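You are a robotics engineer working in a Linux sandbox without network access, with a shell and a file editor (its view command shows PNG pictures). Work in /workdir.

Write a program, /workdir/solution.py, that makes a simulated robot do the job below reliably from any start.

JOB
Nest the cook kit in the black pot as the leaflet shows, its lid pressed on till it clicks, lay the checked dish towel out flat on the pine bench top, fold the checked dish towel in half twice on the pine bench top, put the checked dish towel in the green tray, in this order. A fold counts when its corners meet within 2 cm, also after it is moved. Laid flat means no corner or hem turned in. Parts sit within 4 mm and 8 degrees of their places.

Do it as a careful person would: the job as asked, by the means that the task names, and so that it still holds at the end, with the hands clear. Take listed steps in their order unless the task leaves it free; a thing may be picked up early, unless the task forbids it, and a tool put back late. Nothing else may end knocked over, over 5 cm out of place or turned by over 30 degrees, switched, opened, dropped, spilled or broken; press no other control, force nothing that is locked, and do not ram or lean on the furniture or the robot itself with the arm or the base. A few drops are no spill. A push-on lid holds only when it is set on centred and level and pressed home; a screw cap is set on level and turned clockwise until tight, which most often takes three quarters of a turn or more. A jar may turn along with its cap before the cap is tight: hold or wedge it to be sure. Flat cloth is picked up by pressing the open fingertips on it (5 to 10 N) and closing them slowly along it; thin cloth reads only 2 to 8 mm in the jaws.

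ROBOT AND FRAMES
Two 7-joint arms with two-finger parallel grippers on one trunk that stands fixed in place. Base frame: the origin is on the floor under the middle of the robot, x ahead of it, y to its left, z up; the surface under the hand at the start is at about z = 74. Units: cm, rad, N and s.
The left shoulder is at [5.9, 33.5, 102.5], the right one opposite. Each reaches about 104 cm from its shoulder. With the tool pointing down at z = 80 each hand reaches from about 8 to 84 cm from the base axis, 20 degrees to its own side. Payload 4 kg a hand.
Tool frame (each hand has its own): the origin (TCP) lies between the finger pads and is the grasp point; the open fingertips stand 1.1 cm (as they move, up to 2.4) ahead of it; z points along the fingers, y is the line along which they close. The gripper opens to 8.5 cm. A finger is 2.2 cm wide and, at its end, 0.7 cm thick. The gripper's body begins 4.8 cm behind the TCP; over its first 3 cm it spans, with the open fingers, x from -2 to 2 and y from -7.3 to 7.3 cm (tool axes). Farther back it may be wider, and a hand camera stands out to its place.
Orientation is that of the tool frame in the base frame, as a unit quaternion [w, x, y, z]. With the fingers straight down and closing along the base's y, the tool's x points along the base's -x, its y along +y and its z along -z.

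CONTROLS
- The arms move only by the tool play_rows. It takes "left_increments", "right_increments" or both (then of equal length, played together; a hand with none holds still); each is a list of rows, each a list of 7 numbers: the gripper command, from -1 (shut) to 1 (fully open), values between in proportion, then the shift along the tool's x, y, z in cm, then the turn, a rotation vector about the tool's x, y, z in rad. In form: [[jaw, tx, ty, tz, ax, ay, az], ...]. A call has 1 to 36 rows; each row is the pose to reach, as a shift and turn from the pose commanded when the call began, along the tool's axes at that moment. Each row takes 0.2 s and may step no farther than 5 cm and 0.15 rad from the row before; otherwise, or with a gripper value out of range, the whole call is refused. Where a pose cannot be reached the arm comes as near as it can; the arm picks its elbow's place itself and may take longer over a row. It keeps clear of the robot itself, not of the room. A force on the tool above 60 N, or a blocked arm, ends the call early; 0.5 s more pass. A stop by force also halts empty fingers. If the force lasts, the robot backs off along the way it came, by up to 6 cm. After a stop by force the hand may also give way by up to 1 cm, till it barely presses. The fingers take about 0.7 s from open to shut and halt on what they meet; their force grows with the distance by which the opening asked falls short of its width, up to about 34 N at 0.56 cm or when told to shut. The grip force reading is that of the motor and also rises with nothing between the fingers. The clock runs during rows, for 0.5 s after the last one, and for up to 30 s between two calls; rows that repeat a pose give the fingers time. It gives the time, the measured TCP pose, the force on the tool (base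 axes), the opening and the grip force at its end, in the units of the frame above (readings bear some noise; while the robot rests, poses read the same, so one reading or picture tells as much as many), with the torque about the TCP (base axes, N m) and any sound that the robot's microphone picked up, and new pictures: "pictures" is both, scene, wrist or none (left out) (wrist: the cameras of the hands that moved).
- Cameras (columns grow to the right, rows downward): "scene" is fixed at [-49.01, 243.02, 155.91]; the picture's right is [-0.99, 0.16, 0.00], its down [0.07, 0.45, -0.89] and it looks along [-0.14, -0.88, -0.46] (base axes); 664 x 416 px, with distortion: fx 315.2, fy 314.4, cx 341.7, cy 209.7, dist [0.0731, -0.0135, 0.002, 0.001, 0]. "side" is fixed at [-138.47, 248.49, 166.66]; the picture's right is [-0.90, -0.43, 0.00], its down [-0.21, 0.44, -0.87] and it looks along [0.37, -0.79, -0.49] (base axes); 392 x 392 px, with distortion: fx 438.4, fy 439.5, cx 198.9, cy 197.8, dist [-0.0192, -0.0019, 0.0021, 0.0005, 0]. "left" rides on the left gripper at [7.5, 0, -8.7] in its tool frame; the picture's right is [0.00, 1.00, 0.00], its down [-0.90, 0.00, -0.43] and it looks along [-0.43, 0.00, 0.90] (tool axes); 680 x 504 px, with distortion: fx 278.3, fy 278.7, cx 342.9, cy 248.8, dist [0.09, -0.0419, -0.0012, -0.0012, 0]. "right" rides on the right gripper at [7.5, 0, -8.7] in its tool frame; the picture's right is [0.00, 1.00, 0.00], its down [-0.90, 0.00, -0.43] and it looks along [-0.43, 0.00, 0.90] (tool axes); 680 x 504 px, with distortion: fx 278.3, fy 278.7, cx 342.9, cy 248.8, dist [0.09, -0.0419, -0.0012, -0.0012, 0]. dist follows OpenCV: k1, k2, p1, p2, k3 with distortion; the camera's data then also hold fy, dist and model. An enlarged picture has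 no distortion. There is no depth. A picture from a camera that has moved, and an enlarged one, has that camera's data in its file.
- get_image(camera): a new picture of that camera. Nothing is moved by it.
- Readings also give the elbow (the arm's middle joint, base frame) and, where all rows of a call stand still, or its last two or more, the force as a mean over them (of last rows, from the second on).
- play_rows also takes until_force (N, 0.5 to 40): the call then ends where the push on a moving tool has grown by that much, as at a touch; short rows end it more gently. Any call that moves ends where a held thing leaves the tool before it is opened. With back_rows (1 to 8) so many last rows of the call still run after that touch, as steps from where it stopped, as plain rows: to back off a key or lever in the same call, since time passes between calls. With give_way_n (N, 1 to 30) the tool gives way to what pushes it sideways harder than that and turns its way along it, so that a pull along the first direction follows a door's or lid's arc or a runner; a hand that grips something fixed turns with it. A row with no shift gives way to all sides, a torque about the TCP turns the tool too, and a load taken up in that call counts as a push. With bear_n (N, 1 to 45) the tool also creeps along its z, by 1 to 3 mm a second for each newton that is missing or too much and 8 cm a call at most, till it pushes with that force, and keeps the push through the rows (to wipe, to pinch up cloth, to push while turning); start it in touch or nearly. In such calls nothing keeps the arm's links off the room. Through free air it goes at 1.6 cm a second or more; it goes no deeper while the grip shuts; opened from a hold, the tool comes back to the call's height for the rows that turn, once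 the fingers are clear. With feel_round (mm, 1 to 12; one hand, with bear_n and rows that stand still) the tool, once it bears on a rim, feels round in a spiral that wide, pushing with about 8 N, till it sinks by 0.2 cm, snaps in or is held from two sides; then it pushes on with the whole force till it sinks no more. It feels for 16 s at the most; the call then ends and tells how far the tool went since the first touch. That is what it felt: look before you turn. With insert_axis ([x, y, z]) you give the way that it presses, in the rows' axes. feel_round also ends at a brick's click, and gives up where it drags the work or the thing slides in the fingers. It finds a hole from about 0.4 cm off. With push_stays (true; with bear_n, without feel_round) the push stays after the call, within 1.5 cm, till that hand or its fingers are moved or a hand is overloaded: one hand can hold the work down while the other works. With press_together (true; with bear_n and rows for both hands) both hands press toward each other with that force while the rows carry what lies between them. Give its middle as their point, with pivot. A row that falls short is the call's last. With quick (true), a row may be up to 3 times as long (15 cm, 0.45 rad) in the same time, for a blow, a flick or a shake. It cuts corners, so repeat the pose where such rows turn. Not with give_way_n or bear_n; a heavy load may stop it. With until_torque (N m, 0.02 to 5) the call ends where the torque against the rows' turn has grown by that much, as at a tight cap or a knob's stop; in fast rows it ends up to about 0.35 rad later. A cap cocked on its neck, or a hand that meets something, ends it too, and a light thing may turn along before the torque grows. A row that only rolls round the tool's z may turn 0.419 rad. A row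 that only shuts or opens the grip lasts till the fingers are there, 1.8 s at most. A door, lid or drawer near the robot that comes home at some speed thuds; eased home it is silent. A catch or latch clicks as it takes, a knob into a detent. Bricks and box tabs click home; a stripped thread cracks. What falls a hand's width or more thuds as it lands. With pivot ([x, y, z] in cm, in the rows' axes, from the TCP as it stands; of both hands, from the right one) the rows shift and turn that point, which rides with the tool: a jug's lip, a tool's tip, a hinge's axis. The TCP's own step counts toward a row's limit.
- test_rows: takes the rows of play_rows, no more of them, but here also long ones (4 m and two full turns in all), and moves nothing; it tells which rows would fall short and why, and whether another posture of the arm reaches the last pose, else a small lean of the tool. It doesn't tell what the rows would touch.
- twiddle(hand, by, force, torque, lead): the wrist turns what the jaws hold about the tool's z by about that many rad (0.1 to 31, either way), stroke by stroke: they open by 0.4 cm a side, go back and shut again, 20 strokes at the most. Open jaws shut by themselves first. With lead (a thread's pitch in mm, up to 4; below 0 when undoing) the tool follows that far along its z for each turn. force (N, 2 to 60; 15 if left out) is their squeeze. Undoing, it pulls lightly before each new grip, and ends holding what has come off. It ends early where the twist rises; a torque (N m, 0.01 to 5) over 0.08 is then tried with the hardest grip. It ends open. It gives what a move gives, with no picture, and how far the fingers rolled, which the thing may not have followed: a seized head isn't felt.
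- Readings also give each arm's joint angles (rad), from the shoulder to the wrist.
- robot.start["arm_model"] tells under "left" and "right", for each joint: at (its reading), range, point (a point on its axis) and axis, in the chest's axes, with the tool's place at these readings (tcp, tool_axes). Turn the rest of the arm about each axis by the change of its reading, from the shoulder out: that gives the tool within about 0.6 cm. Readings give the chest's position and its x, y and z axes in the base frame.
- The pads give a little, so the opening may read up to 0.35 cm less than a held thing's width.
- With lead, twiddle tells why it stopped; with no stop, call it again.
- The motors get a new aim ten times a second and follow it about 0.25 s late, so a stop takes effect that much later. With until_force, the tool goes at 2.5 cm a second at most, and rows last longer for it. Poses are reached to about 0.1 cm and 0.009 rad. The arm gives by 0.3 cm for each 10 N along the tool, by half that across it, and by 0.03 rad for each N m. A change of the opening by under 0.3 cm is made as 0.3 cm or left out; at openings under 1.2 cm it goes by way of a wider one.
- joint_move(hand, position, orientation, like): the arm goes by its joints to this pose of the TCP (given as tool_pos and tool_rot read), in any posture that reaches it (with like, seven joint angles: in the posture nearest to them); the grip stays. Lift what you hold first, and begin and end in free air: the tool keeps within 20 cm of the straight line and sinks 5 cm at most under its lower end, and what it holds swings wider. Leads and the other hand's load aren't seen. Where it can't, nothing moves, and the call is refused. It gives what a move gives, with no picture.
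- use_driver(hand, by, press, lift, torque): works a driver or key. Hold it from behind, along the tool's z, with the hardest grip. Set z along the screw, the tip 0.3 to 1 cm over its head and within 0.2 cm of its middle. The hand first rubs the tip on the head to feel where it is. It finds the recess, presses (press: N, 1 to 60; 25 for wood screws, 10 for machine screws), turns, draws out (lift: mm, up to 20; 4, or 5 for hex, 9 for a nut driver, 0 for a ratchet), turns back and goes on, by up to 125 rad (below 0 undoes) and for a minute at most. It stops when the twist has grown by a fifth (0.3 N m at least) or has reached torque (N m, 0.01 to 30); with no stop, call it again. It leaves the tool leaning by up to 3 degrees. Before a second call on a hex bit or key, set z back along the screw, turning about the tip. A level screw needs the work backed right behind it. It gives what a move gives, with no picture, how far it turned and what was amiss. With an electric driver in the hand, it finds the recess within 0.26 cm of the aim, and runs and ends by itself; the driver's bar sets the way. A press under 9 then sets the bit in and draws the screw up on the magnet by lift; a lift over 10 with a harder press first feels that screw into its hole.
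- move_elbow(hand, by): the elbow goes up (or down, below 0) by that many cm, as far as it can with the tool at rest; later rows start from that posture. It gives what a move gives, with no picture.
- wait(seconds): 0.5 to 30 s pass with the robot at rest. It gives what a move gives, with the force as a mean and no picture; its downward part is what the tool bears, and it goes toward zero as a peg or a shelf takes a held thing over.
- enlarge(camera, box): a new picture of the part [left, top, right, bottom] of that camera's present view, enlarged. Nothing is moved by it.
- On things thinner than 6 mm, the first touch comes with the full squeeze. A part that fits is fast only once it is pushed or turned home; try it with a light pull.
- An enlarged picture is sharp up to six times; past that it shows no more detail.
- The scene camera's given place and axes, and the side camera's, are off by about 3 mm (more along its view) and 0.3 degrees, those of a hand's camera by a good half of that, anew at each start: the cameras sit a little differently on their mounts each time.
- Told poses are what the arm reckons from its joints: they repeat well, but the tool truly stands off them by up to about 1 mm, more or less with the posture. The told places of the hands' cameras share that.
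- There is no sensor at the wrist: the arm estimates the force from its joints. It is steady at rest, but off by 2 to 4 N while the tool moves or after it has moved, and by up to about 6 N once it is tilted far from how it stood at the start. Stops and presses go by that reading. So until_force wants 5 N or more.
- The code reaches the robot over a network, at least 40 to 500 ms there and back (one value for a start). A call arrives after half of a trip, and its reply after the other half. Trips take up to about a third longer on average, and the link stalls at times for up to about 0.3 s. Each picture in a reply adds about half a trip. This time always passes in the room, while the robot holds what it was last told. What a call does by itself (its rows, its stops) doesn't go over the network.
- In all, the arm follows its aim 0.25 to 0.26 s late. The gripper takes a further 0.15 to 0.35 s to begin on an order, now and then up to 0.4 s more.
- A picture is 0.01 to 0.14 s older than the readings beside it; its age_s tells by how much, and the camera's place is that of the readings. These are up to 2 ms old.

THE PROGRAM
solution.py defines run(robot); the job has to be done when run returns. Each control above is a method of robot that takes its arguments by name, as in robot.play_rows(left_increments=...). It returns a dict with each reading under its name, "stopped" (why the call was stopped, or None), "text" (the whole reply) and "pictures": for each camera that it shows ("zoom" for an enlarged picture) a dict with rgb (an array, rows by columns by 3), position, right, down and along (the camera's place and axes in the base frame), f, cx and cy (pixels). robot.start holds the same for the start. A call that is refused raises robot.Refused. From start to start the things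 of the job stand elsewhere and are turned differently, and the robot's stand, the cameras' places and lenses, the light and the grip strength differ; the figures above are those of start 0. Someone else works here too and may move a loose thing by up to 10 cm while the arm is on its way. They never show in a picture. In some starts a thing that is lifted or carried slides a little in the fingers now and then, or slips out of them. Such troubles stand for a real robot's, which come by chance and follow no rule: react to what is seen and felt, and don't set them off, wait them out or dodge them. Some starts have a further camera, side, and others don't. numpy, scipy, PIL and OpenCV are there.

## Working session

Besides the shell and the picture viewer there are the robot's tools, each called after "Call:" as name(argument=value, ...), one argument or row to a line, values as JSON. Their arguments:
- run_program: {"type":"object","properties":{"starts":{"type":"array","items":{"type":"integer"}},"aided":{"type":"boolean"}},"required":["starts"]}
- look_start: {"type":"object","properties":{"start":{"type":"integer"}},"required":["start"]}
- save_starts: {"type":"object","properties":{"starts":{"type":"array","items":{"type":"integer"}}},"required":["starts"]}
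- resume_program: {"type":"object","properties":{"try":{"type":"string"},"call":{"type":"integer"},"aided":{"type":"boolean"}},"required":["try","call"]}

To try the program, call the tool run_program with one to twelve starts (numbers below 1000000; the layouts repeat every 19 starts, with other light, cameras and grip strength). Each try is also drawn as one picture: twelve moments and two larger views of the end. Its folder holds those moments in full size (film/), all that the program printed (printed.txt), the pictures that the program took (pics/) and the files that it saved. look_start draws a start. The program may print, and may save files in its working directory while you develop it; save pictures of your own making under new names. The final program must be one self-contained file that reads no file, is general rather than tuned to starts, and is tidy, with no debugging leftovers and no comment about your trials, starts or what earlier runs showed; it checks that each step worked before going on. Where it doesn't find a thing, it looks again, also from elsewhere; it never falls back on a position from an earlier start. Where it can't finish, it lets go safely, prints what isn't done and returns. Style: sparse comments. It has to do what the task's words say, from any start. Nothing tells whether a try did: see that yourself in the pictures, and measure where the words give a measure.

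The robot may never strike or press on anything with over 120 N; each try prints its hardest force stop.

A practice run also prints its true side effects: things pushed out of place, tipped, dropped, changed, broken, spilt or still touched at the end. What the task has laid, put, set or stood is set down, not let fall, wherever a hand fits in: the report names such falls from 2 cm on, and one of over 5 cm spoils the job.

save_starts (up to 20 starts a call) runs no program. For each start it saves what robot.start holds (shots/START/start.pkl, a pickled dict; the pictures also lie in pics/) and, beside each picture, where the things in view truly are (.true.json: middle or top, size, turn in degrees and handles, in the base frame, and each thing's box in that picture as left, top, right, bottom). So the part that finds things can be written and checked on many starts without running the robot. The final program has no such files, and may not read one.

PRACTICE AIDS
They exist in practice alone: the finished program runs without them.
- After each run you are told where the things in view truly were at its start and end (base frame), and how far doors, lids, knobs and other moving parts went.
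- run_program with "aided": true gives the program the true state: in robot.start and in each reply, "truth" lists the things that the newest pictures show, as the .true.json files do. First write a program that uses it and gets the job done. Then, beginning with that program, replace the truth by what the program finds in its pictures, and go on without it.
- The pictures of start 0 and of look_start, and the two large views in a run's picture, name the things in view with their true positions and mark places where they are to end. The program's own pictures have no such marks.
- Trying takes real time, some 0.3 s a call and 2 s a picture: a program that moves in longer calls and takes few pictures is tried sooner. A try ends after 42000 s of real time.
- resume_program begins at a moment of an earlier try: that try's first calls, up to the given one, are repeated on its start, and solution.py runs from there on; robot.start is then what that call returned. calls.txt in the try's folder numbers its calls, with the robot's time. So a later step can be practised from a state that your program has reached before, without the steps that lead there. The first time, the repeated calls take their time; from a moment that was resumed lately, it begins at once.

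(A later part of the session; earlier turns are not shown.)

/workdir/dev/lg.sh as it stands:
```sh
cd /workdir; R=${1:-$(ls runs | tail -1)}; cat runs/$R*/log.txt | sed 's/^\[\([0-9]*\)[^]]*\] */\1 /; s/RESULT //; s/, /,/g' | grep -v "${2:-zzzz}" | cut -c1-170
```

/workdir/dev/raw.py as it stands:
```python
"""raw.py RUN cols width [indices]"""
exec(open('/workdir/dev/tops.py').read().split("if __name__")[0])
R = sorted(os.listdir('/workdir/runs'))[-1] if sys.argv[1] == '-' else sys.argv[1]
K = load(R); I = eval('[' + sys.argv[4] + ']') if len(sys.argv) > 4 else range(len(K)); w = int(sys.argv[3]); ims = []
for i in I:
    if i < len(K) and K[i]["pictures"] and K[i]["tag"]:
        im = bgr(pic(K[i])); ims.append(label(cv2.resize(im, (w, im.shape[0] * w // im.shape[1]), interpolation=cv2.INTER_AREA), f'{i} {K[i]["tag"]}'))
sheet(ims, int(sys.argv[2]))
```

```bash
cd /workdir && python3 dev/raw.py - 4 380 "*range(2,20)" && sh dev/lg.sh | tail -4
```

```text
4 towel 29,-40,0.1 29,-4,0.1 29,-4,0.2 29,-39,0.2 0.50 top 1.1 sides 0.7 35.7 0.5 35.2
49 end towel 30,-40,0.1 37,-19,1.4 28,-37,0.5 30,-39,0.2 0.29 top 2.8 sides 0.7 22.0 20.5 2.2
```

View /workdir/v/o.png

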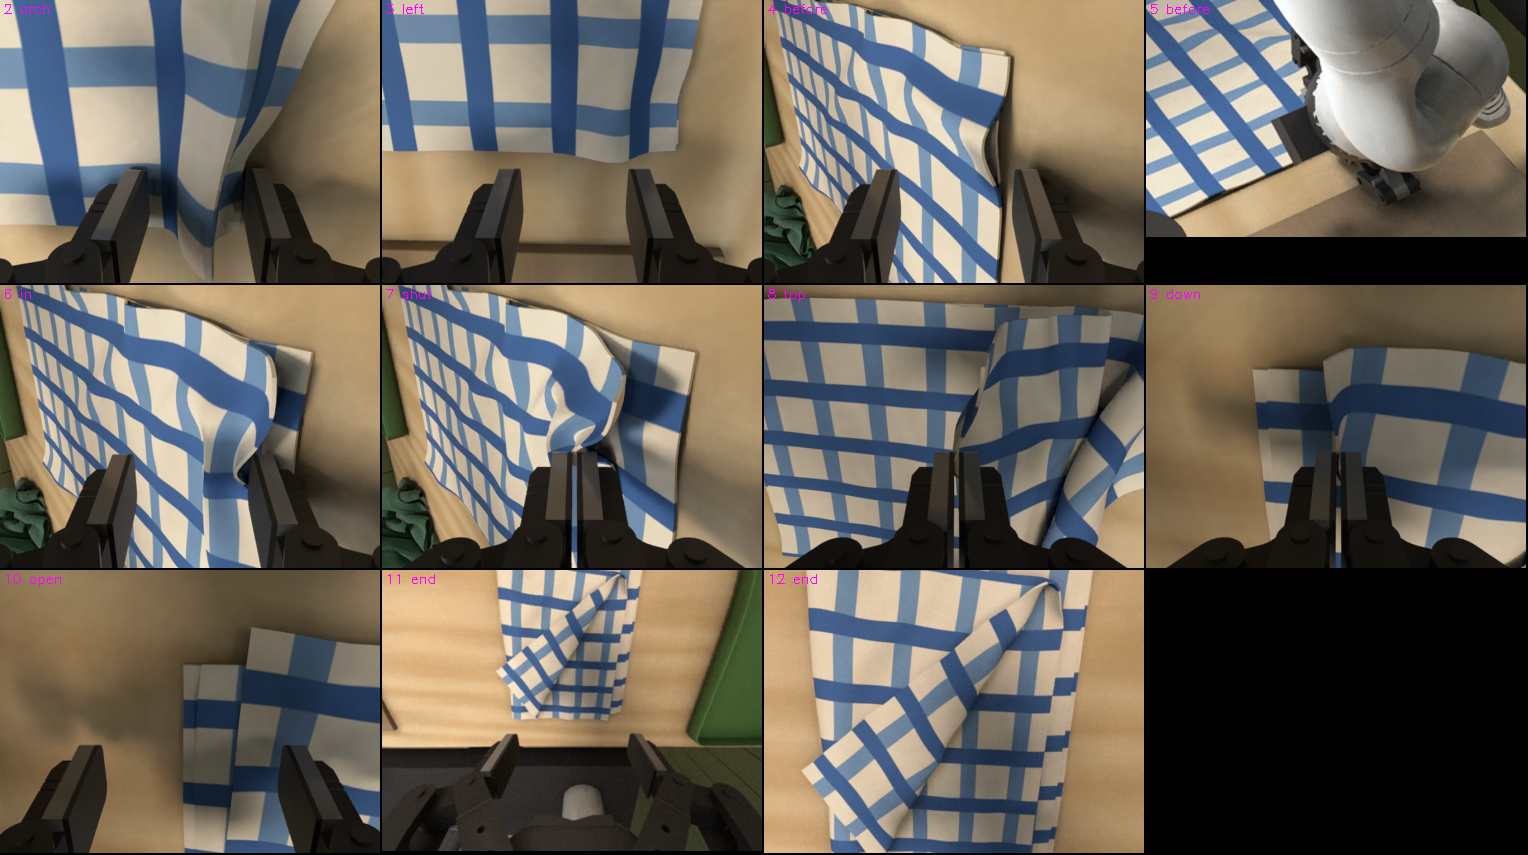

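```bash
cd /workdir && wc -l src/*.py dev/*.py && cat src/e_hands.py src/g_towel.py
```

```text
   300 src/a_core.py
   125 src/b_see.py
   352 src/c_kit.py
   166 src/d_cloth.py
   139 src/e_hands.py
   114 src/f_bench.py
   411 src/g_towel.py
   241 dev/a_core_old.py
    32 dev/base0.py
    10 dev/crop.py
   133 dev/dbg.py
    17 dev/keep.py
    13 dev/kitdata.py
     6 dev/lib.py
    66 dev/mock.py
    15 dev/mont.py
     7 dev/pics.py
     8 dev/raw.py
     7 dev/res.py
    30 dev/see.py
    19 dev/shear.py
     4 dev/sub.py
    14 dev/t.py
    38 dev/t_c1.py
    31 dev/t_c2.py
     7 dev/t_c3.py
    23 dev/t_c4.py
    23 dev/t_c5.py
    35 dev/t_c6.py
    26 dev/t_c7.py
    13 dev/t_c8.py
    19 dev/t_e1.py
    20 dev/t_e2.py
    36 dev/t_e3.py
    25 dev/t_e4.py
    14 dev/t_e5.py
    14 dev/t_f2.py
    30 dev/t_f3.py
    10 dev/t_kit.py
    21 dev/t_p1.py
    25 dev/t_p2.py
    27 dev/t_p3.py
    34 dev/t_p4.py
    21 dev/t_p5.py
    36 dev/t_p6.py
    40 dev/t_p7.py
    35 dev/t_p8.py
    21 dev/t_pinch.py
    19 dev/t_s1.py
    21 dev/t_s2.py
    24 dev/t_s3.py
    13 dev/t_s4.py
    28 dev/t_s5.py
    13 dev/t_s6.py
    62 dev/t_w1.py
    66 dev/t_w2.py
    40 dev/t_x1.py
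    69 dev/t_y1.py
    48 dev/t_z1.py
    17 dev/tagpics.py
    19 dev/tipsel.py
    24 dev/tops.py
     6 dev/truth.py
   159 dev/xlib.py
     7 dev/zooms.py
  3488 total


# ---------------------------------------------------------------- handling cloth

# Two pinches on a level line: its middle, its direction from the right hand to the left, and its length.
Line = namedtuple('Line', 'middle angle span')


class Upset(Exception):
    """The cloth has moved, was missed or has slipped."""


def tip_pose(hand, tip, yaw, gap, lean=(0.0, 0.0)):
    """The pose that has the fingertips at this place, leaning further if it must to reach."""
    pose = Pose(tip, yaw, gap, lean)
    for _ in range(2):
        pose = within_reach(hand, pose.but(p=tip - pose.matrix[:, 2] * tip_ahead(gap), lean=lean))
    return pose.but(p=tip - pose.matrix[:, 2] * tip_ahead(gap))


def pinch_pose(hand, place, yaw, gap, obstacles, slack=0.7, lean=0.0):
    """The nearest pose to this one that keeps both fingertips level on the bench; None if there is none."""
    choices = [(more, turn) for more in np.arange(-12, 13) * 0.05 for turn in np.linspace(-slack, slack, 15)]
    for more, turn in sorted(choices, key=lambda pair: abs(pair[0]) + abs(pair[1])):
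        pose = Pose(at(place, BENCH + 0.2), yaw + turn, gap, (lean + more) * heading(yaw + turn))
        pose = pose.but(p=pose.p + vec(0, 0, 1.1 * abs(np.sin(lean + more))) - pose.matrix[:, 2] * tip_ahead(gap))
        if reachable(hand, pose) and clearance(pose, obstacles) > 0.8:
            return pose
    return None


def least_twisted(hand, angle, stations):
    """This angle or its opposite, whichever winds the wrist less at the stations (place, turn by then)."""
    return min((angle, angle + np.pi), key=lambda yaw: max(twist(hand, xy, yaw + turn) for xy, turn in stations))


class Fingers:
    """Pinches, carries and lays cloth."""

    def __init__(self, arms):
        self.arms = arms

    def tip(self, hand):
        pose = self.arms.pose(hand)
        return pose.p + pose.matrix[:, 2] * tip_ahead(self.arms.width(hand))

    def holding(self, hand):
        return self.arms.gap[hand] == 0 and self.arms.width(hand) > 0.08

    def stroke(self, hands, gap, press, rows):
        """Open or close steadily with the fingertips pressed on the bench."""
        paths = {}
        for hand in hands:
            here = self.arms.pose(hand)
            paths[hand] = [here.but(p=here.p - here.matrix[:, 2] * (tip_ahead(now) - tip_ahead(here.gap)), gap=now)
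                           for now in [*np.linspace(here.gap, gap, rows + 1)[1:], gap]]
        self.arms.play(paths, bear_n=press)
        self.arms.gap.update(dict.fromkeys(hands, gap))

    def press(self, poses, force):
        """Set the fingertips down on the cloth."""
        arms = self.arms
        arms.both({hand: within_reach(hand, pose.shifted(z=3)) for hand, pose in poses.items()})
        arms.both({hand: pose.shifted(z=0.2) for hand, pose in poses.items()}, step=0.5, until_force=force + 4)
        arms.play({hand: [arms.pose(hand).but(gap=pose.gap)] * 7 for hand, pose in poses.items()}, bear_n=force)

    def pinch(self, poses, press, thickest=0.62):
        """Press the open fingertips on the cloth and close them along it; returns the hands that hold."""
        arms, hands = self.arms, list(poses)
        self.press(poses, press)
        self.stroke(hands, 0.0, press, 10)
        arms.both({hand: arms.pose(hand).shifted(z=0.4) for hand in hands})
        for _ in range(4):
            log('  pinched', *['%s %.2f/%.0f' % (hand[0], arms.width(hand), arms.squeeze(hand)) for hand in hands])
            weak = [hand for hand in hands if self.holding(hand) and (arms.squeeze(hand) < 15 or arms.width(hand) > thickest)]
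            if not weak:
                break
            arms.jaws(weak, [max(arms.width(hand) for hand in weak) + 0.4, 0.0, 0.0])
        return [hand for hand in hands if self.holding(hand)]

    def spread(self, hands, gap, wipes=None):
        """Let go on the bench, smoothing out what was pinched up, and lift the hands."""
        arms = self.arms
        arms.jaws(hands, [0.0] * 4, bear_n=3)
        self.stroke(hands, gap, 3, 6)
        if wipes:
            arms.both({hand: arms.pose(hand).shifted(*wipes[hand]) for hand in hands}, step=0.5, bear_n=3)
        self.withdraw(hands)

    def withdraw(self, hands, rise=9.0):
        self.arms.both({hand: within_reach(hand, self.arms.pose(hand).shifted(z=rise)) for hand in hands}, step=2.5)

    def line(self):
        left, right = self.tip('left'), self.tip('right')
        return Line((left + right) / 2, wrap(angle_of(left - right), np.pi / 2), norm((left - right)[:2]))

    def check(self, hands, stopped):
        if not all(self.holding(hand) for hand in hands) or stopped and 'force on the tool changed' not in stopped:
            raise Upset(stopped)

    def lead(self, hand, *tips, turn=0.0, step=4.0):
        """Move one pinch through these places."""
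        yaw = self.arms.pose(hand).yaw + turn
        self.check([hand], self.arms.move(hand, *[tip_pose(hand, tip, yaw, self.arms.gap[hand]) for tip in tips], step=step))

    def carry(self, *lines, step=3.0, **options):
        """Move both pinches through these lines; the hands turn with the line."""
        here = self.line()
        start = {hand: self.arms.pose(hand) for hand in HANDS}
        turns = {hand: start[hand].yaw - here.angle for hand in HANDS}
        slope = self.tip('left')[2] - here.middle[2]
        paths = {hand: [] for hand in HANDS}
        for goal in lines:
            swing = abs(goal.angle - here.angle)
            length = norm(goal.middle - here.middle) + (swing * here.span + abs(goal.span - here.span)) / 2
            count = int(np.ceil(max((length + abs(slope)) / step, swing / 0.09, 1)))
            for t in np.arange(1, count + 1) / count:
                middle, angle, span = (a + (b - a) * t for a, b in zip(here, goal))
                for hand in HANDS:
                    tip = middle + SIDE[hand] * at(heading(angle) * span / 2, slope * (1 - t))
                    lean = self.splay(hand, angle, span, tip[2])
                    paths[hand].append(tip_pose(hand, tip, angle + turns[hand], self.arms.gap[hand], lean))
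            here, slope = goal, 0.0
        stopped = self.arms.play(paths, **options)
        self.check(HANDS, stopped)
        return stopped

    @staticmethod
    def splay(hand, angle, span, z=BENCH):
        """The lean that keeps two arms apart when their pinches are close, or raised one behind the other."""
        close = heading(angle) * 0.2 * ramp(span, 24, 19)
        behind = vec(0, 0.25) * np.cos(angle) ** 2 * ramp(z - BENCH, 5, 16)
        return -SIDE[hand] * (close + behind)

    def stretch(self, limit):
        """Draw the hands apart until the cloth between them is taut; returns their distance."""
        if self.carry(self.line()._replace(span=limit), step=0.5, until_force=7):
            self.carry(self.line()._replace(span=self.line().span - 0.9))
        return self.line().span


# ---------------------------------------------------------------- the towel

# A pinch: where, the way its ridge runs, the opening, the hand's places and turns later on
# (None: the camera points against the ridge's way), how far it may turn to fit, and its lean along the ridge.
Pinch = namedtuple('Pinch', 'place ridge gap stations slack lean', defaults=[(), 0.7, 0.0])


class Towel:
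    INSET = 3.0

    def __init__(self, arms, bench):
        self.arms, self.bench, self.fingers = arms, bench, Fingers(arms)
        self.place = bench.place
        self.random = np.random.default_rng(0)
        self.calibrated = False
        self.layers = 1
        self.obstacles = [(bench.pot, LID.radius, BOARD + LID.seat + 1.0), (bench.pot, 1.5, BOARD + 10.0)]

    # ------------------------------------------------------------ looking

    def cloth(self, hand, view, around=None, reach=9):
        low, high = (self.place(-4, LANE + 10), self.place(56, -6)) if around is None else (around - reach, around + reach)
        return Cloth(view, self.bench.pine.setdefault(hand, pine_colour(view)), low, high, self.arms.width(hand),
                     BENCH + 0.25 * self.layers)

    def park(self):
        self.arms.travel('left', within_reach('left', Pose(at(self.place(14, -18), 104), 2.4, OPEN)), 96)

    def look(self, target=None, height=130):
        """The towel from above, with both hands free."""
        self.park()
        target = self.place(25, 24) if target is None else target
        cloth = self.cloth('right', self.bench.look('right', target, height))
        towel(TAG[0])
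        return cloth

    def calibrate(self, hand, place):
        """Find a camera's mounting error from two opposite views of the flat towel."""
        views = []
        for turn in (-np.pi / 2, np.pi / 2):
            self.arms.travel(hand, within_reach(hand, Pose(at(place, BENCH + 11), easy_yaw(hand, place) + turn, OPEN)), 85)
            views.append(self.cloth(hand, self.arms.look(hand), place))
        shift = views[1].shift_from(views[0], place)
        if shift is not None and norm(shift) < 1.2:
            self.arms.mount[hand] -= self.arms.matrix(hand).T @ at(shift / 2, 0)

    def in_lane(self, places, margin=2.5):
        out, right = (np.asarray(places) - self.place(0, 0)).T * vec(1, -1).reshape(2, *[1] * (np.ndim(places) - 1))
        return (out > margin - 0.5) & (out < 50 - margin) & (right > margin) & (right < LANE - margin)

    # ------------------------------------------------------------ taking hold

    def pose_for(self, hand, pinch):
        yaw = pinch.ridge
        if pinch.stations is not None:
            yaw = least_twisted(hand, yaw, [(pinch.place, 0.0), *pinch.stations])
        lean = pinch.lean * np.cos(yaw - pinch.ridge)
        return pinch_pose(hand, pinch.place, yaw, pinch.gap, self.obstacles, pinch.slack, lean)

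    def poses_for(self, pinches):
        poses = {hand: self.pose_for(hand, pinch) for hand, pinch in pinches.items()}
        if any(pose is None for pose in poses.values()):
            raise Upset('out of reach')
        return poses

    def approach(self, poses):
        """Bring the open hands over their poses."""
        high = {hand: pose.shifted(z=16) for hand, pose in poses.items()}
        if len(poses) == 2:
            angle = angle_of(poses['left'].p - poses['right'].p)
            high = {hand: pose.but(lean=pose.lean + self.fingers.splay(hand, angle, 30, pose.p[2])) for hand, pose in high.items()}
        self.arms.both({hand: within_reach(hand, pose) for hand, pose in high.items()},
                       {hand: within_reach(hand, pose.shifted(z=8)) for hand, pose in poses.items()})

    def aim(self, cloth, pinches, flat=True):
        """Go over the pinches and correct them from there; raises Upset if the cloth has moved meanwhile."""
        poses = self.poses_for(pinches)
        self.approach(poses)
        for hand, pinch in pinches.items():
            near = self.cloth(hand, self.arms.look(hand), pinch.place)
            shift = near.shift_from(cloth, pinch.place) if flat else np.zeros(2)
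            if shift is None or near.grid.read(widened(near.grid, near.mask, 1.5), pinch.place[None])[0] < 0.5:
                raise Upset('moved')
            poses[hand] = poses[hand].shifted(*shift)
        aimed(poses)
        return poses

    def take(self, cloth, pinches, flat=True):
        """Pinch the cloth as it was seen."""
        poses = self.aim(cloth, pinches, flat)
        for attempt in range(3):
            for hand in self.fingers.pinch(poses, 9 + attempt):
                del poses[hand]
            if not poses:
                return
            gap = max(pose.gap for pose in poses.values())
            self.fingers.spread(list(poses), gap)
            poses = {hand: pose.but(gap=gap + 0.6) for hand, pose in poses.items()}
        raise Upset('missed')

    def corner_pinch(self, corner, stations=()):
        inward = unit(corner.hems[0] + corner.hems[1])
        return Pinch(corner.tip + self.INSET * inward, angle_of(inward), 4.0, stations)

    def tip_pinch(self, cloth, outward, stations=()):
        """A pinch at the cloth's farthest tip this way."""
        points = cloth.points[self.in_lane(cloth.points, 1.0)]
        if len(points) < 200:
            raise Upset('not in view')
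        tip = points[np.argmax(points @ outward)]
        inward = unit(points[np.linalg.norm(points - tip, axis=1) < 7].mean(0) - tip)
        return Pinch(tip + 2.6 * inward, angle_of(inward), 5.0, stations)

    def put_down(self):
        """Lay whatever is still held in the lane, and free both hands."""
        arms, fingers = self.arms, self.fingers
        holders = [hand for hand in HANDS if fingers.holding(hand)]
        if holders and max(fingers.tip(hand)[2] for hand in holders) < BENCH + 2:
            fingers.spread(holders, 4.0)
            holders = []
        for hand in HANDS:
            if hand not in holders[-1:]:
                arms.jaws([hand], [OPEN])
                arms.travel(hand, within_reach(hand, Pose(at(self.place(18, 26 - 44 * SIDE[hand]), 108), np.pi, OPEN)), 96)
        for hand in holders[-1:]:
            start, end = self.place(24, 26 + 10 * SIDE[hand]), self.place(18, 26 - 16 * SIDE[hand])
            yaw = arms.pose(hand).yaw
            tips = at(fingers.tip(hand), 116), at(start, 122), at(end, BENCH + 8), at(end, BENCH + 2)
            for tip in tips:
                arms.move(hand, tip_pose(hand, tip, yaw, 0.0))
            arms.jaws([hand], [5.0] * 2)
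            fingers.withdraw([hand], 14)

    # ------------------------------------------------------------ laying it flat

    def hand_over(self, holder):
        """Trail the hanging towel across the bench, take its last tip with the other hand, and stretch it."""
        arms, fingers, side = self.arms, self.fingers, SIDE[holder]
        other = HANDS[holder == 'left']
        arms.travel(other, within_reach(other, Pose(at(self.place(22, 24 + 40 * side), 112), np.pi, OPEN)), 96)
        start, end = self.place(15, 24 + 8 * side), self.place(15, 23 - 33 * side)
        turn = wrap(np.pi / 2 - arms.pose(holder).yaw, 0.0, np.pi)
        if twist(holder, end, arms.pose(holder).yaw + turn) > 2.5:
            turn = 0.0
        fingers.lead(holder, at(fingers.tip(holder) * 0.5 + at(start, 0) * 0.5, 108), at(start, 127), turn=turn)
        arms.pause(0.8)
        fingers.lead(holder, at((start + end) / 2, 103), at(end, 96), step=2.5)
        TAG[0] = 'tip'
        cloth = self.cloth(other, self.bench.look(other, self.place(16, 26), 108))
        towel('tip')
        self.take(cloth, {other: self.tip_pinch(cloth, vec(0, -side))}, flat=False)
        fingers.carry(Line(at(self.place(20, 25.5), 108), np.pi / 2, 27.0))
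        return fingers.stretch(norm(SIZE) - 6.5)

    def shake_out(self, cloth):
        """From any heap: get two opposite corners, then two neighbouring ones, and lay the towel by those."""
        arms, fingers = self.arms, self.fingers
        corners = [corner for corner in cloth.corners() if self.in_lane(corner.tip) and corner.flaw < 0.15]
        pinches = [self.corner_pinch(corner) for corner in corners]
        pinches += [self.tip_pinch(cloth, heading(angle)) for angle in np.pi / 2 + self.random.normal(0, 0.4) + np.arange(6)]
        pinches = [pinch for pinch in pinches if self.pose_for('left', pinch) is not None]
        if not pinches:
            raise Upset('out of reach')
        arms.travel('right', within_reach('right', Pose(at(self.place(22, 64), 112), np.pi, OPEN)), 96)
        self.take(cloth, {'left': pinches[0]}, flat=False)
        for holder in ('left', 'right', 'left'):
            span = self.hand_over(holder)
            log('span', span); towel('stretched')
            if span > 45:
                break
            fingers.carry(fingers.line()._replace(span=26.0))
            arms.jaws([holder], [5.0] * 2)
        else:
            raise Upset('tangled')
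        fingers.carry(Line(at(self.place(40, 25.5), 107), np.pi / 2, span - 0.5))
        arms.pause(0.8)
        fingers.carry(*[Line(at(self.place(out, 25.5), z), np.pi / 2, span - 0.5) for out, z in ((22, 87), (7, 79))], step=2.5)
        arms.jaws(['left'], [5.0] * 2)
        fingers.withdraw(['left'], 14)
        TAG[0] = 'tips'
        cloth = self.cloth('left', self.bench.look('left', self.place(26, 24), 112))
        towel('tips')
        held, stations = fingers.tip('right')[:2], [(self.place(0, 6), 0.7), (self.place(36, 6), 0.7)]
        corner = upper_corner(cloth.lattice(), cloth.corners())
        if corner is None or corner.tip[0] < held[0] + 10 or not self.in_lane(corner.tip):
            raise Upset('no free corner')
        log('  tips', corner.flaw)
        self.take(cloth, {'left': self.corner_pinch(corner, stations)})
        self.lay(np.argmax(np.array(corner.hems) @ (held - corner.tip)), 1)

    def lay(self, hem, way):
        """Hang the towel from the held hem and draw it onto the bench, away from the robot (way 1) or toward it."""
        fingers = self.fingers
        right, depth = 5.3 + SIZE[hem] / 2, SIZE[1 - hem]

        def line(out, rise, span):
            return Line(at(self.place(out, right), BENCH + rise), np.pi / 2, span)

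        fingers.carry(line(24, depth - 6, min(fingers.line().span, SIZE[hem] - 9)))
        span = fingers.stretch(SIZE[hem] - 6.3)
        style = pick('style', ['plain', 'back'])
        log('  lay', hem, way, span, style)
        if way > 0:
            end = depth + 1 - 4.0 * (hem == 0)
            fingers.carry(line(12, depth + 2, span), line(-4, depth + 2, span), line(-4, depth - 7, span))
        else:
            end = 6.0
            fingers.carry(line(36, depth + 2, span), line(48, depth + 1, span))
            self.arms.pause(1.0)
        if style == 'back':
            fingers.carry(line(end - 9 * way, 8, span), line(end + 0.5 * way, 3.5, span), line(end - 1.2 * way, 0.6, span + 0.3), step=2.0)
        else:
            fingers.carry(line(end - 11 * way, 8, span), line(end - 2 * way, 2, span), line(end, 0.6, span + 0.3), step=2.0)
        fingers.spread(HANDS, 4.3, {hand: ((2.5 + 0.8 * (style == 'back')) * way, 2.2 * SIDE[hand]) for hand in HANDS})
        laid(hem, way, style)

    def best_hem(self, corners):
        """The two neighbouring corners to lay the towel by: (hem, way, pinches), or None."""
        options = []
        for a, b in permutations(corners, 2):
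            for hem in (0, 1):
                along, length = unit(b.tip - a.tip), norm(b.tip - a.tip)
                inward = a.hems[1 - hem] + b.hems[1 - hem]
                if min(a.hems[hem] @ along, -b.hems[hem] @ along) < 0.8 or norm(inward) < 1.4 \
                        or not 0.72 < length / SIZE[hem] < 1.06:
                    continue
                way, turn = np.sign(across(along) @ -inward), wrap(np.pi / 2 - angle_of(-along))
                stations = [(self.place(out, 6), turn) for out in (0, 40)], [(self.place(out, 38), turn) for out in (0, 40)]
                pinches = {hand: self.corner_pinch(*pair) for hand, pair in zip(HANDS, zip((a, b), stations))}
                if abs(turn) < (2.0 if way > 0 else 1.0) and all(
                        self.in_lane(pinch.place, 2.0) and self.pose_for(hand, pinch) for hand, pinch in pinches.items()):
                    cost = a.flaw + b.flaw + 0.03 * abs(turn) + 0.25 * (way < 0) - 0.03 * hem + self.random.normal(0, 0.02)
                    options.append((cost, hem, way, pinches))
        return min(options, key=lambda option: option[0])[1:] if options else None

    def lies_flat(self, cloth, lattice, tries):
        if lattice.shape[:2] != tuple(CHECKS):
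            return False
        flaws = [corner.flaw for corner in sheet_corners(lattice, cloth.corners())]
        faults = np.isnan(lattice[..., 0]).sum() + 2 * cloth.short_stubs(lattice)
        log('  faults', faults, cloth.short_stubs(lattice), flaws)
        return faults <= 3 and max(flaws) < min(0.16 + 0.01 * tries, 0.23)

    def lay_out(self, cloth, lattice, tries):
        corners = cloth.corners()
        if lattice.shape[:2] == tuple(CHECKS):
            corners = sheet_corners(lattice, corners)
        choice = self.best_hem(corners) if tries % 5 < 4 and np.isfinite(lattice[..., 0]).sum() > 50 else None
        if choice:
            self.take(cloth, choice[2])
            self.lay(*choice[:2])
        else:
            self.shake_out(cloth)

    @staticmethod
    def diagonals(lattice):
        """The ends of the shorter diagonal of the flat towel, and by how much it is shorter."""
        ends = [sheet_fit(lattice, cell * (CHECKS - 1))[0] for cell in np.array([(0, 0), (1, 1), (0, 1), (1, 0)])]
        short, long = sorted((ends[:2], ends[2:]), key=lambda pair: norm(pair[0] - pair[1]))
        return short, norm(long[0] - long[1]) - norm(short[0] - short[1])

    def pull_square(self, lattice):
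        """Stroke the skewed towel outward along its shorter diagonal."""
        arms = self.arms
        ends, lack = self.diagonals(lattice)
        ends = dict(zip(HANDS, sorted(ends, key=lambda end: -end[1])))
        way = unit(ends['left'] - ends['right'])
        poses = self.poses_for({hand: Pinch(ends[hand] - 2.7 * SIDE[hand] * way, angle_of(way), 2.0, (), 1.2) for hand in HANDS})
        self.approach(poses)
        self.fingers.press(poses, 3)
        arms.both({hand: arms.pose(hand).shifted(*SIDE[hand] * way * (0.3 + 0.5 * lack)) for hand in HANDS}, step=0.3, bear_n=3)
        self.fingers.withdraw(HANDS)

    # ------------------------------------------------------------ folding

    def line_pinches(self, ends, gap):
        """Pinches at the two ends of a line, both ridges along it."""
        left, right = sorted(ends, key=lambda end: -end @ heading(0.75 * np.pi))
        ridge, span = angle_of(left - right), norm(left - right)
        return {hand: Pinch(end, ridge, gap, None, 0.15, float(self.fingers.splay(hand, 0.0, span)[0]))
                for hand, end in zip(HANDS, (left, right))}

    def draw_on(self, y, depth, edge, end):
        """Lift the held crease, and draw what hangs from it over an edge (x, z) until it lies at the end (x, z)."""
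        arms, fingers = self.arms, self.fingers
        here = fingers.line()
        closeups(arms)

        def line(x, z):
            return Line(vec(x, y, z), np.pi / 2, here.span)

        high = edge[1] + depth + 2
        lifted = here._replace(middle=at(here.middle, high))
        fingers.carry(lifted, line(edge[0] + 12, high), line(edge[0] - 3, high), step=2.5)
        arms.pause(0.8)
        folds('hang')
        fingers.carry(line(edge[0] - 3, high - 7), line(end[0] - 7, edge[1] + 4), line(end[0] - 1, end[1] + 1.5),
                      line(end[0], end[1] + 0.8), step=1.5)
        folds('laid')
        arms.jaws(HANDS, [2.0] * 2)
        arms.both({hand: arms.pose(hand).shifted(x=2.6) for hand in HANDS}, step=0.7)
        fingers.withdraw(HANDS)

    def fold(self, cloth, ends, gap, y, depth):
        """Fold along the line between the ends."""
        self.take(cloth, self.line_pinches(ends, gap))
        self.draw_on(y, depth, (self.bench.edge, BENCH), (self.bench.edge + depth + 6, BENCH))

    def fold_first(self, cloth, lattice):
        TAG[0] = 'fold1'
        ends = [sheet_fit(lattice, (column, 5))[0] for column in (0, 8)]
        if not self.calibrated:
            self.calibrated = True
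            for hand in HANDS[::-1]:
                self.calibrate(hand, self.place(18, 26 - 12 * SIDE[hand]))
                self.fingers.withdraw([hand], 12)
                self.arms.travel(hand, within_reach(hand, Pose(at(self.place(18, 26 - 26 * SIDE[hand]), 100), np.pi, OPEN)), 96)
            log('mounts', self.arms.mount['left'], self.arms.mount['right'])
        self.fold(cloth, ends, pick('gap1', [4.0, 4.8]), min(self.bench.board - 24, -14), SIZE[1] / 2)
        self.layers = 2

    def fold_second(self, cloth, lattice):
        TAG[0] = 'fold2'
        if lattice[4, -1, 0] < lattice[4, 0, 0]:
            lattice = lattice[:, ::-1]
        ends = [sheet_fit(lattice, (4, row))[0] for row in (0.05, 4.45)]
        self.fold(cloth, ends, 6.5, min(self.bench.board - 14.5, -6), SIZE[0] / 2)
        self.layers = 4

    def halved(self, cloth, lattice):
        folds('fold1'); log('  outline', cloth.outline()[2])
        return lattice.shape[0] == 9 and lattice.shape[1] in (5, 6)

    def quartered(self, cloth):
        quad('quartered'); log('  outline', cloth.outline()[2])
        return abs(cloth.outline()[2] - SIZE / 2).max() < 4

    def inspect(self, cloth):
        middle, onward, (depth, width) = cloth.outline()
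        stack = middle - onward * (depth / 2 - 2) + across(onward) * (width / 2 - 2)
        TAG[0] = 'stack'
        self.bench.look('right', stack, 96)
        self.arms.look('right', (170, 30, 510, 282))

    # ------------------------------------------------------------ into the tray

    def stow(self, cloth):
        """Pinch up all the layers between both hands and draw them over the tray's rim."""
        TAG[0] = 'stow'
        arms, fingers, tray = self.arms, self.fingers, self.bench.tray
        middle, onward, (depth, width) = cloth.outline()
        gap, inset, force = pick('stow', [(6.6, 5.9, 10), (6.5, 3.6, 9)])
        ridge = middle + onward * (depth / 2 - inset)
        poses = self.aim(cloth, self.line_pinches([ridge + side * across(onward) * (width / 2 - 2.6) for side in (1, -1)], gap))
        if len(fingers.pinch(poses, force, OPEN)) < 2:
            raise Upset('missed')
        quad('pinched')
        here, rim, high = fingers.line(), tray.centre[0] - TRAY_SIDE / 2, TRAY_RIM + depth - inset
        end = tray.centre[0] + 10 - inset

        def line(x, z):
            return Line(vec(x, tray.centre[1], z), np.pi / 2, here.span)

        fingers.carry(here._replace(middle=at(here.middle[:2] - 6 * onward, high)), line(rim + 12, high), line(rim - 2, high), step=2.5)
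        arms.pause(0.8)
        fingers.carry(line(rim - 2, high - 2), line(end - 7, TRAY_RIM + 5), line(end + 1, TRAY_FLOOR + 4), line(end, TRAY_FLOOR + 0.8), step=1.5)
        quad('laid')
        fingers.spread(HANDS, gap + 1.2)

    def run(self):
        self.park()
        self.bench.bring_tray(LANE)
        tries, pulls = 0, 0
        for _ in range(40):
            TAG[0] = 'state'
            cloth = self.look() if self.layers == 1 else self.look(self.place(18, 22), 118)
            lattice = cloth.lattice()
            log('  sees', lattice.shape[:2], np.isfinite(lattice[..., 0]).sum())
            try:
                if self.layers == 4 and self.quartered(cloth):
                    self.inspect(cloth)
                    self.bench.bring_tray(self.bench.board - cloth.points[:, 1].min() + 3.5)
                    TAG[0] = 'before'
                    self.stow(self.look(cloth.outline()[0], 112))
                    TAG[0] = 'stowed'
                    view = self.bench.look('right', self.bench.tray.centre, 112) if not self.park() else None
                    quad('stowed')
                    self.inspect(self.cloth('right', view, self.bench.tray.centre, 15))
                    self.bench.return_tray()
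                    self.look(self.bench.tray.centre, 112); quad('final')
                    return
                elif self.layers == 2 and self.halved(cloth, lattice):
                    self.fold_second(cloth, lattice)
                elif self.lies_flat(cloth, lattice, tries):
                    shape('flat'); log('  lack', self.diagonals(lattice)[1])
                    if pulls < 2 and self.diagonals(lattice)[1] > 0.7:
                        pulls += 1
                        self.pull_square(lattice)
                    else:
                        self.fold_first(cloth, lattice)
                else:
                    self.layers, pulls = 1, 0
                    tries += 1
                    if tries > 7: break
                    self.lay_out(cloth, lattice, tries - 1)
            except Upset as upset:
                log('UPSET', upset)
                self.put_down()
        raise Failed('the towel is not folded')
```

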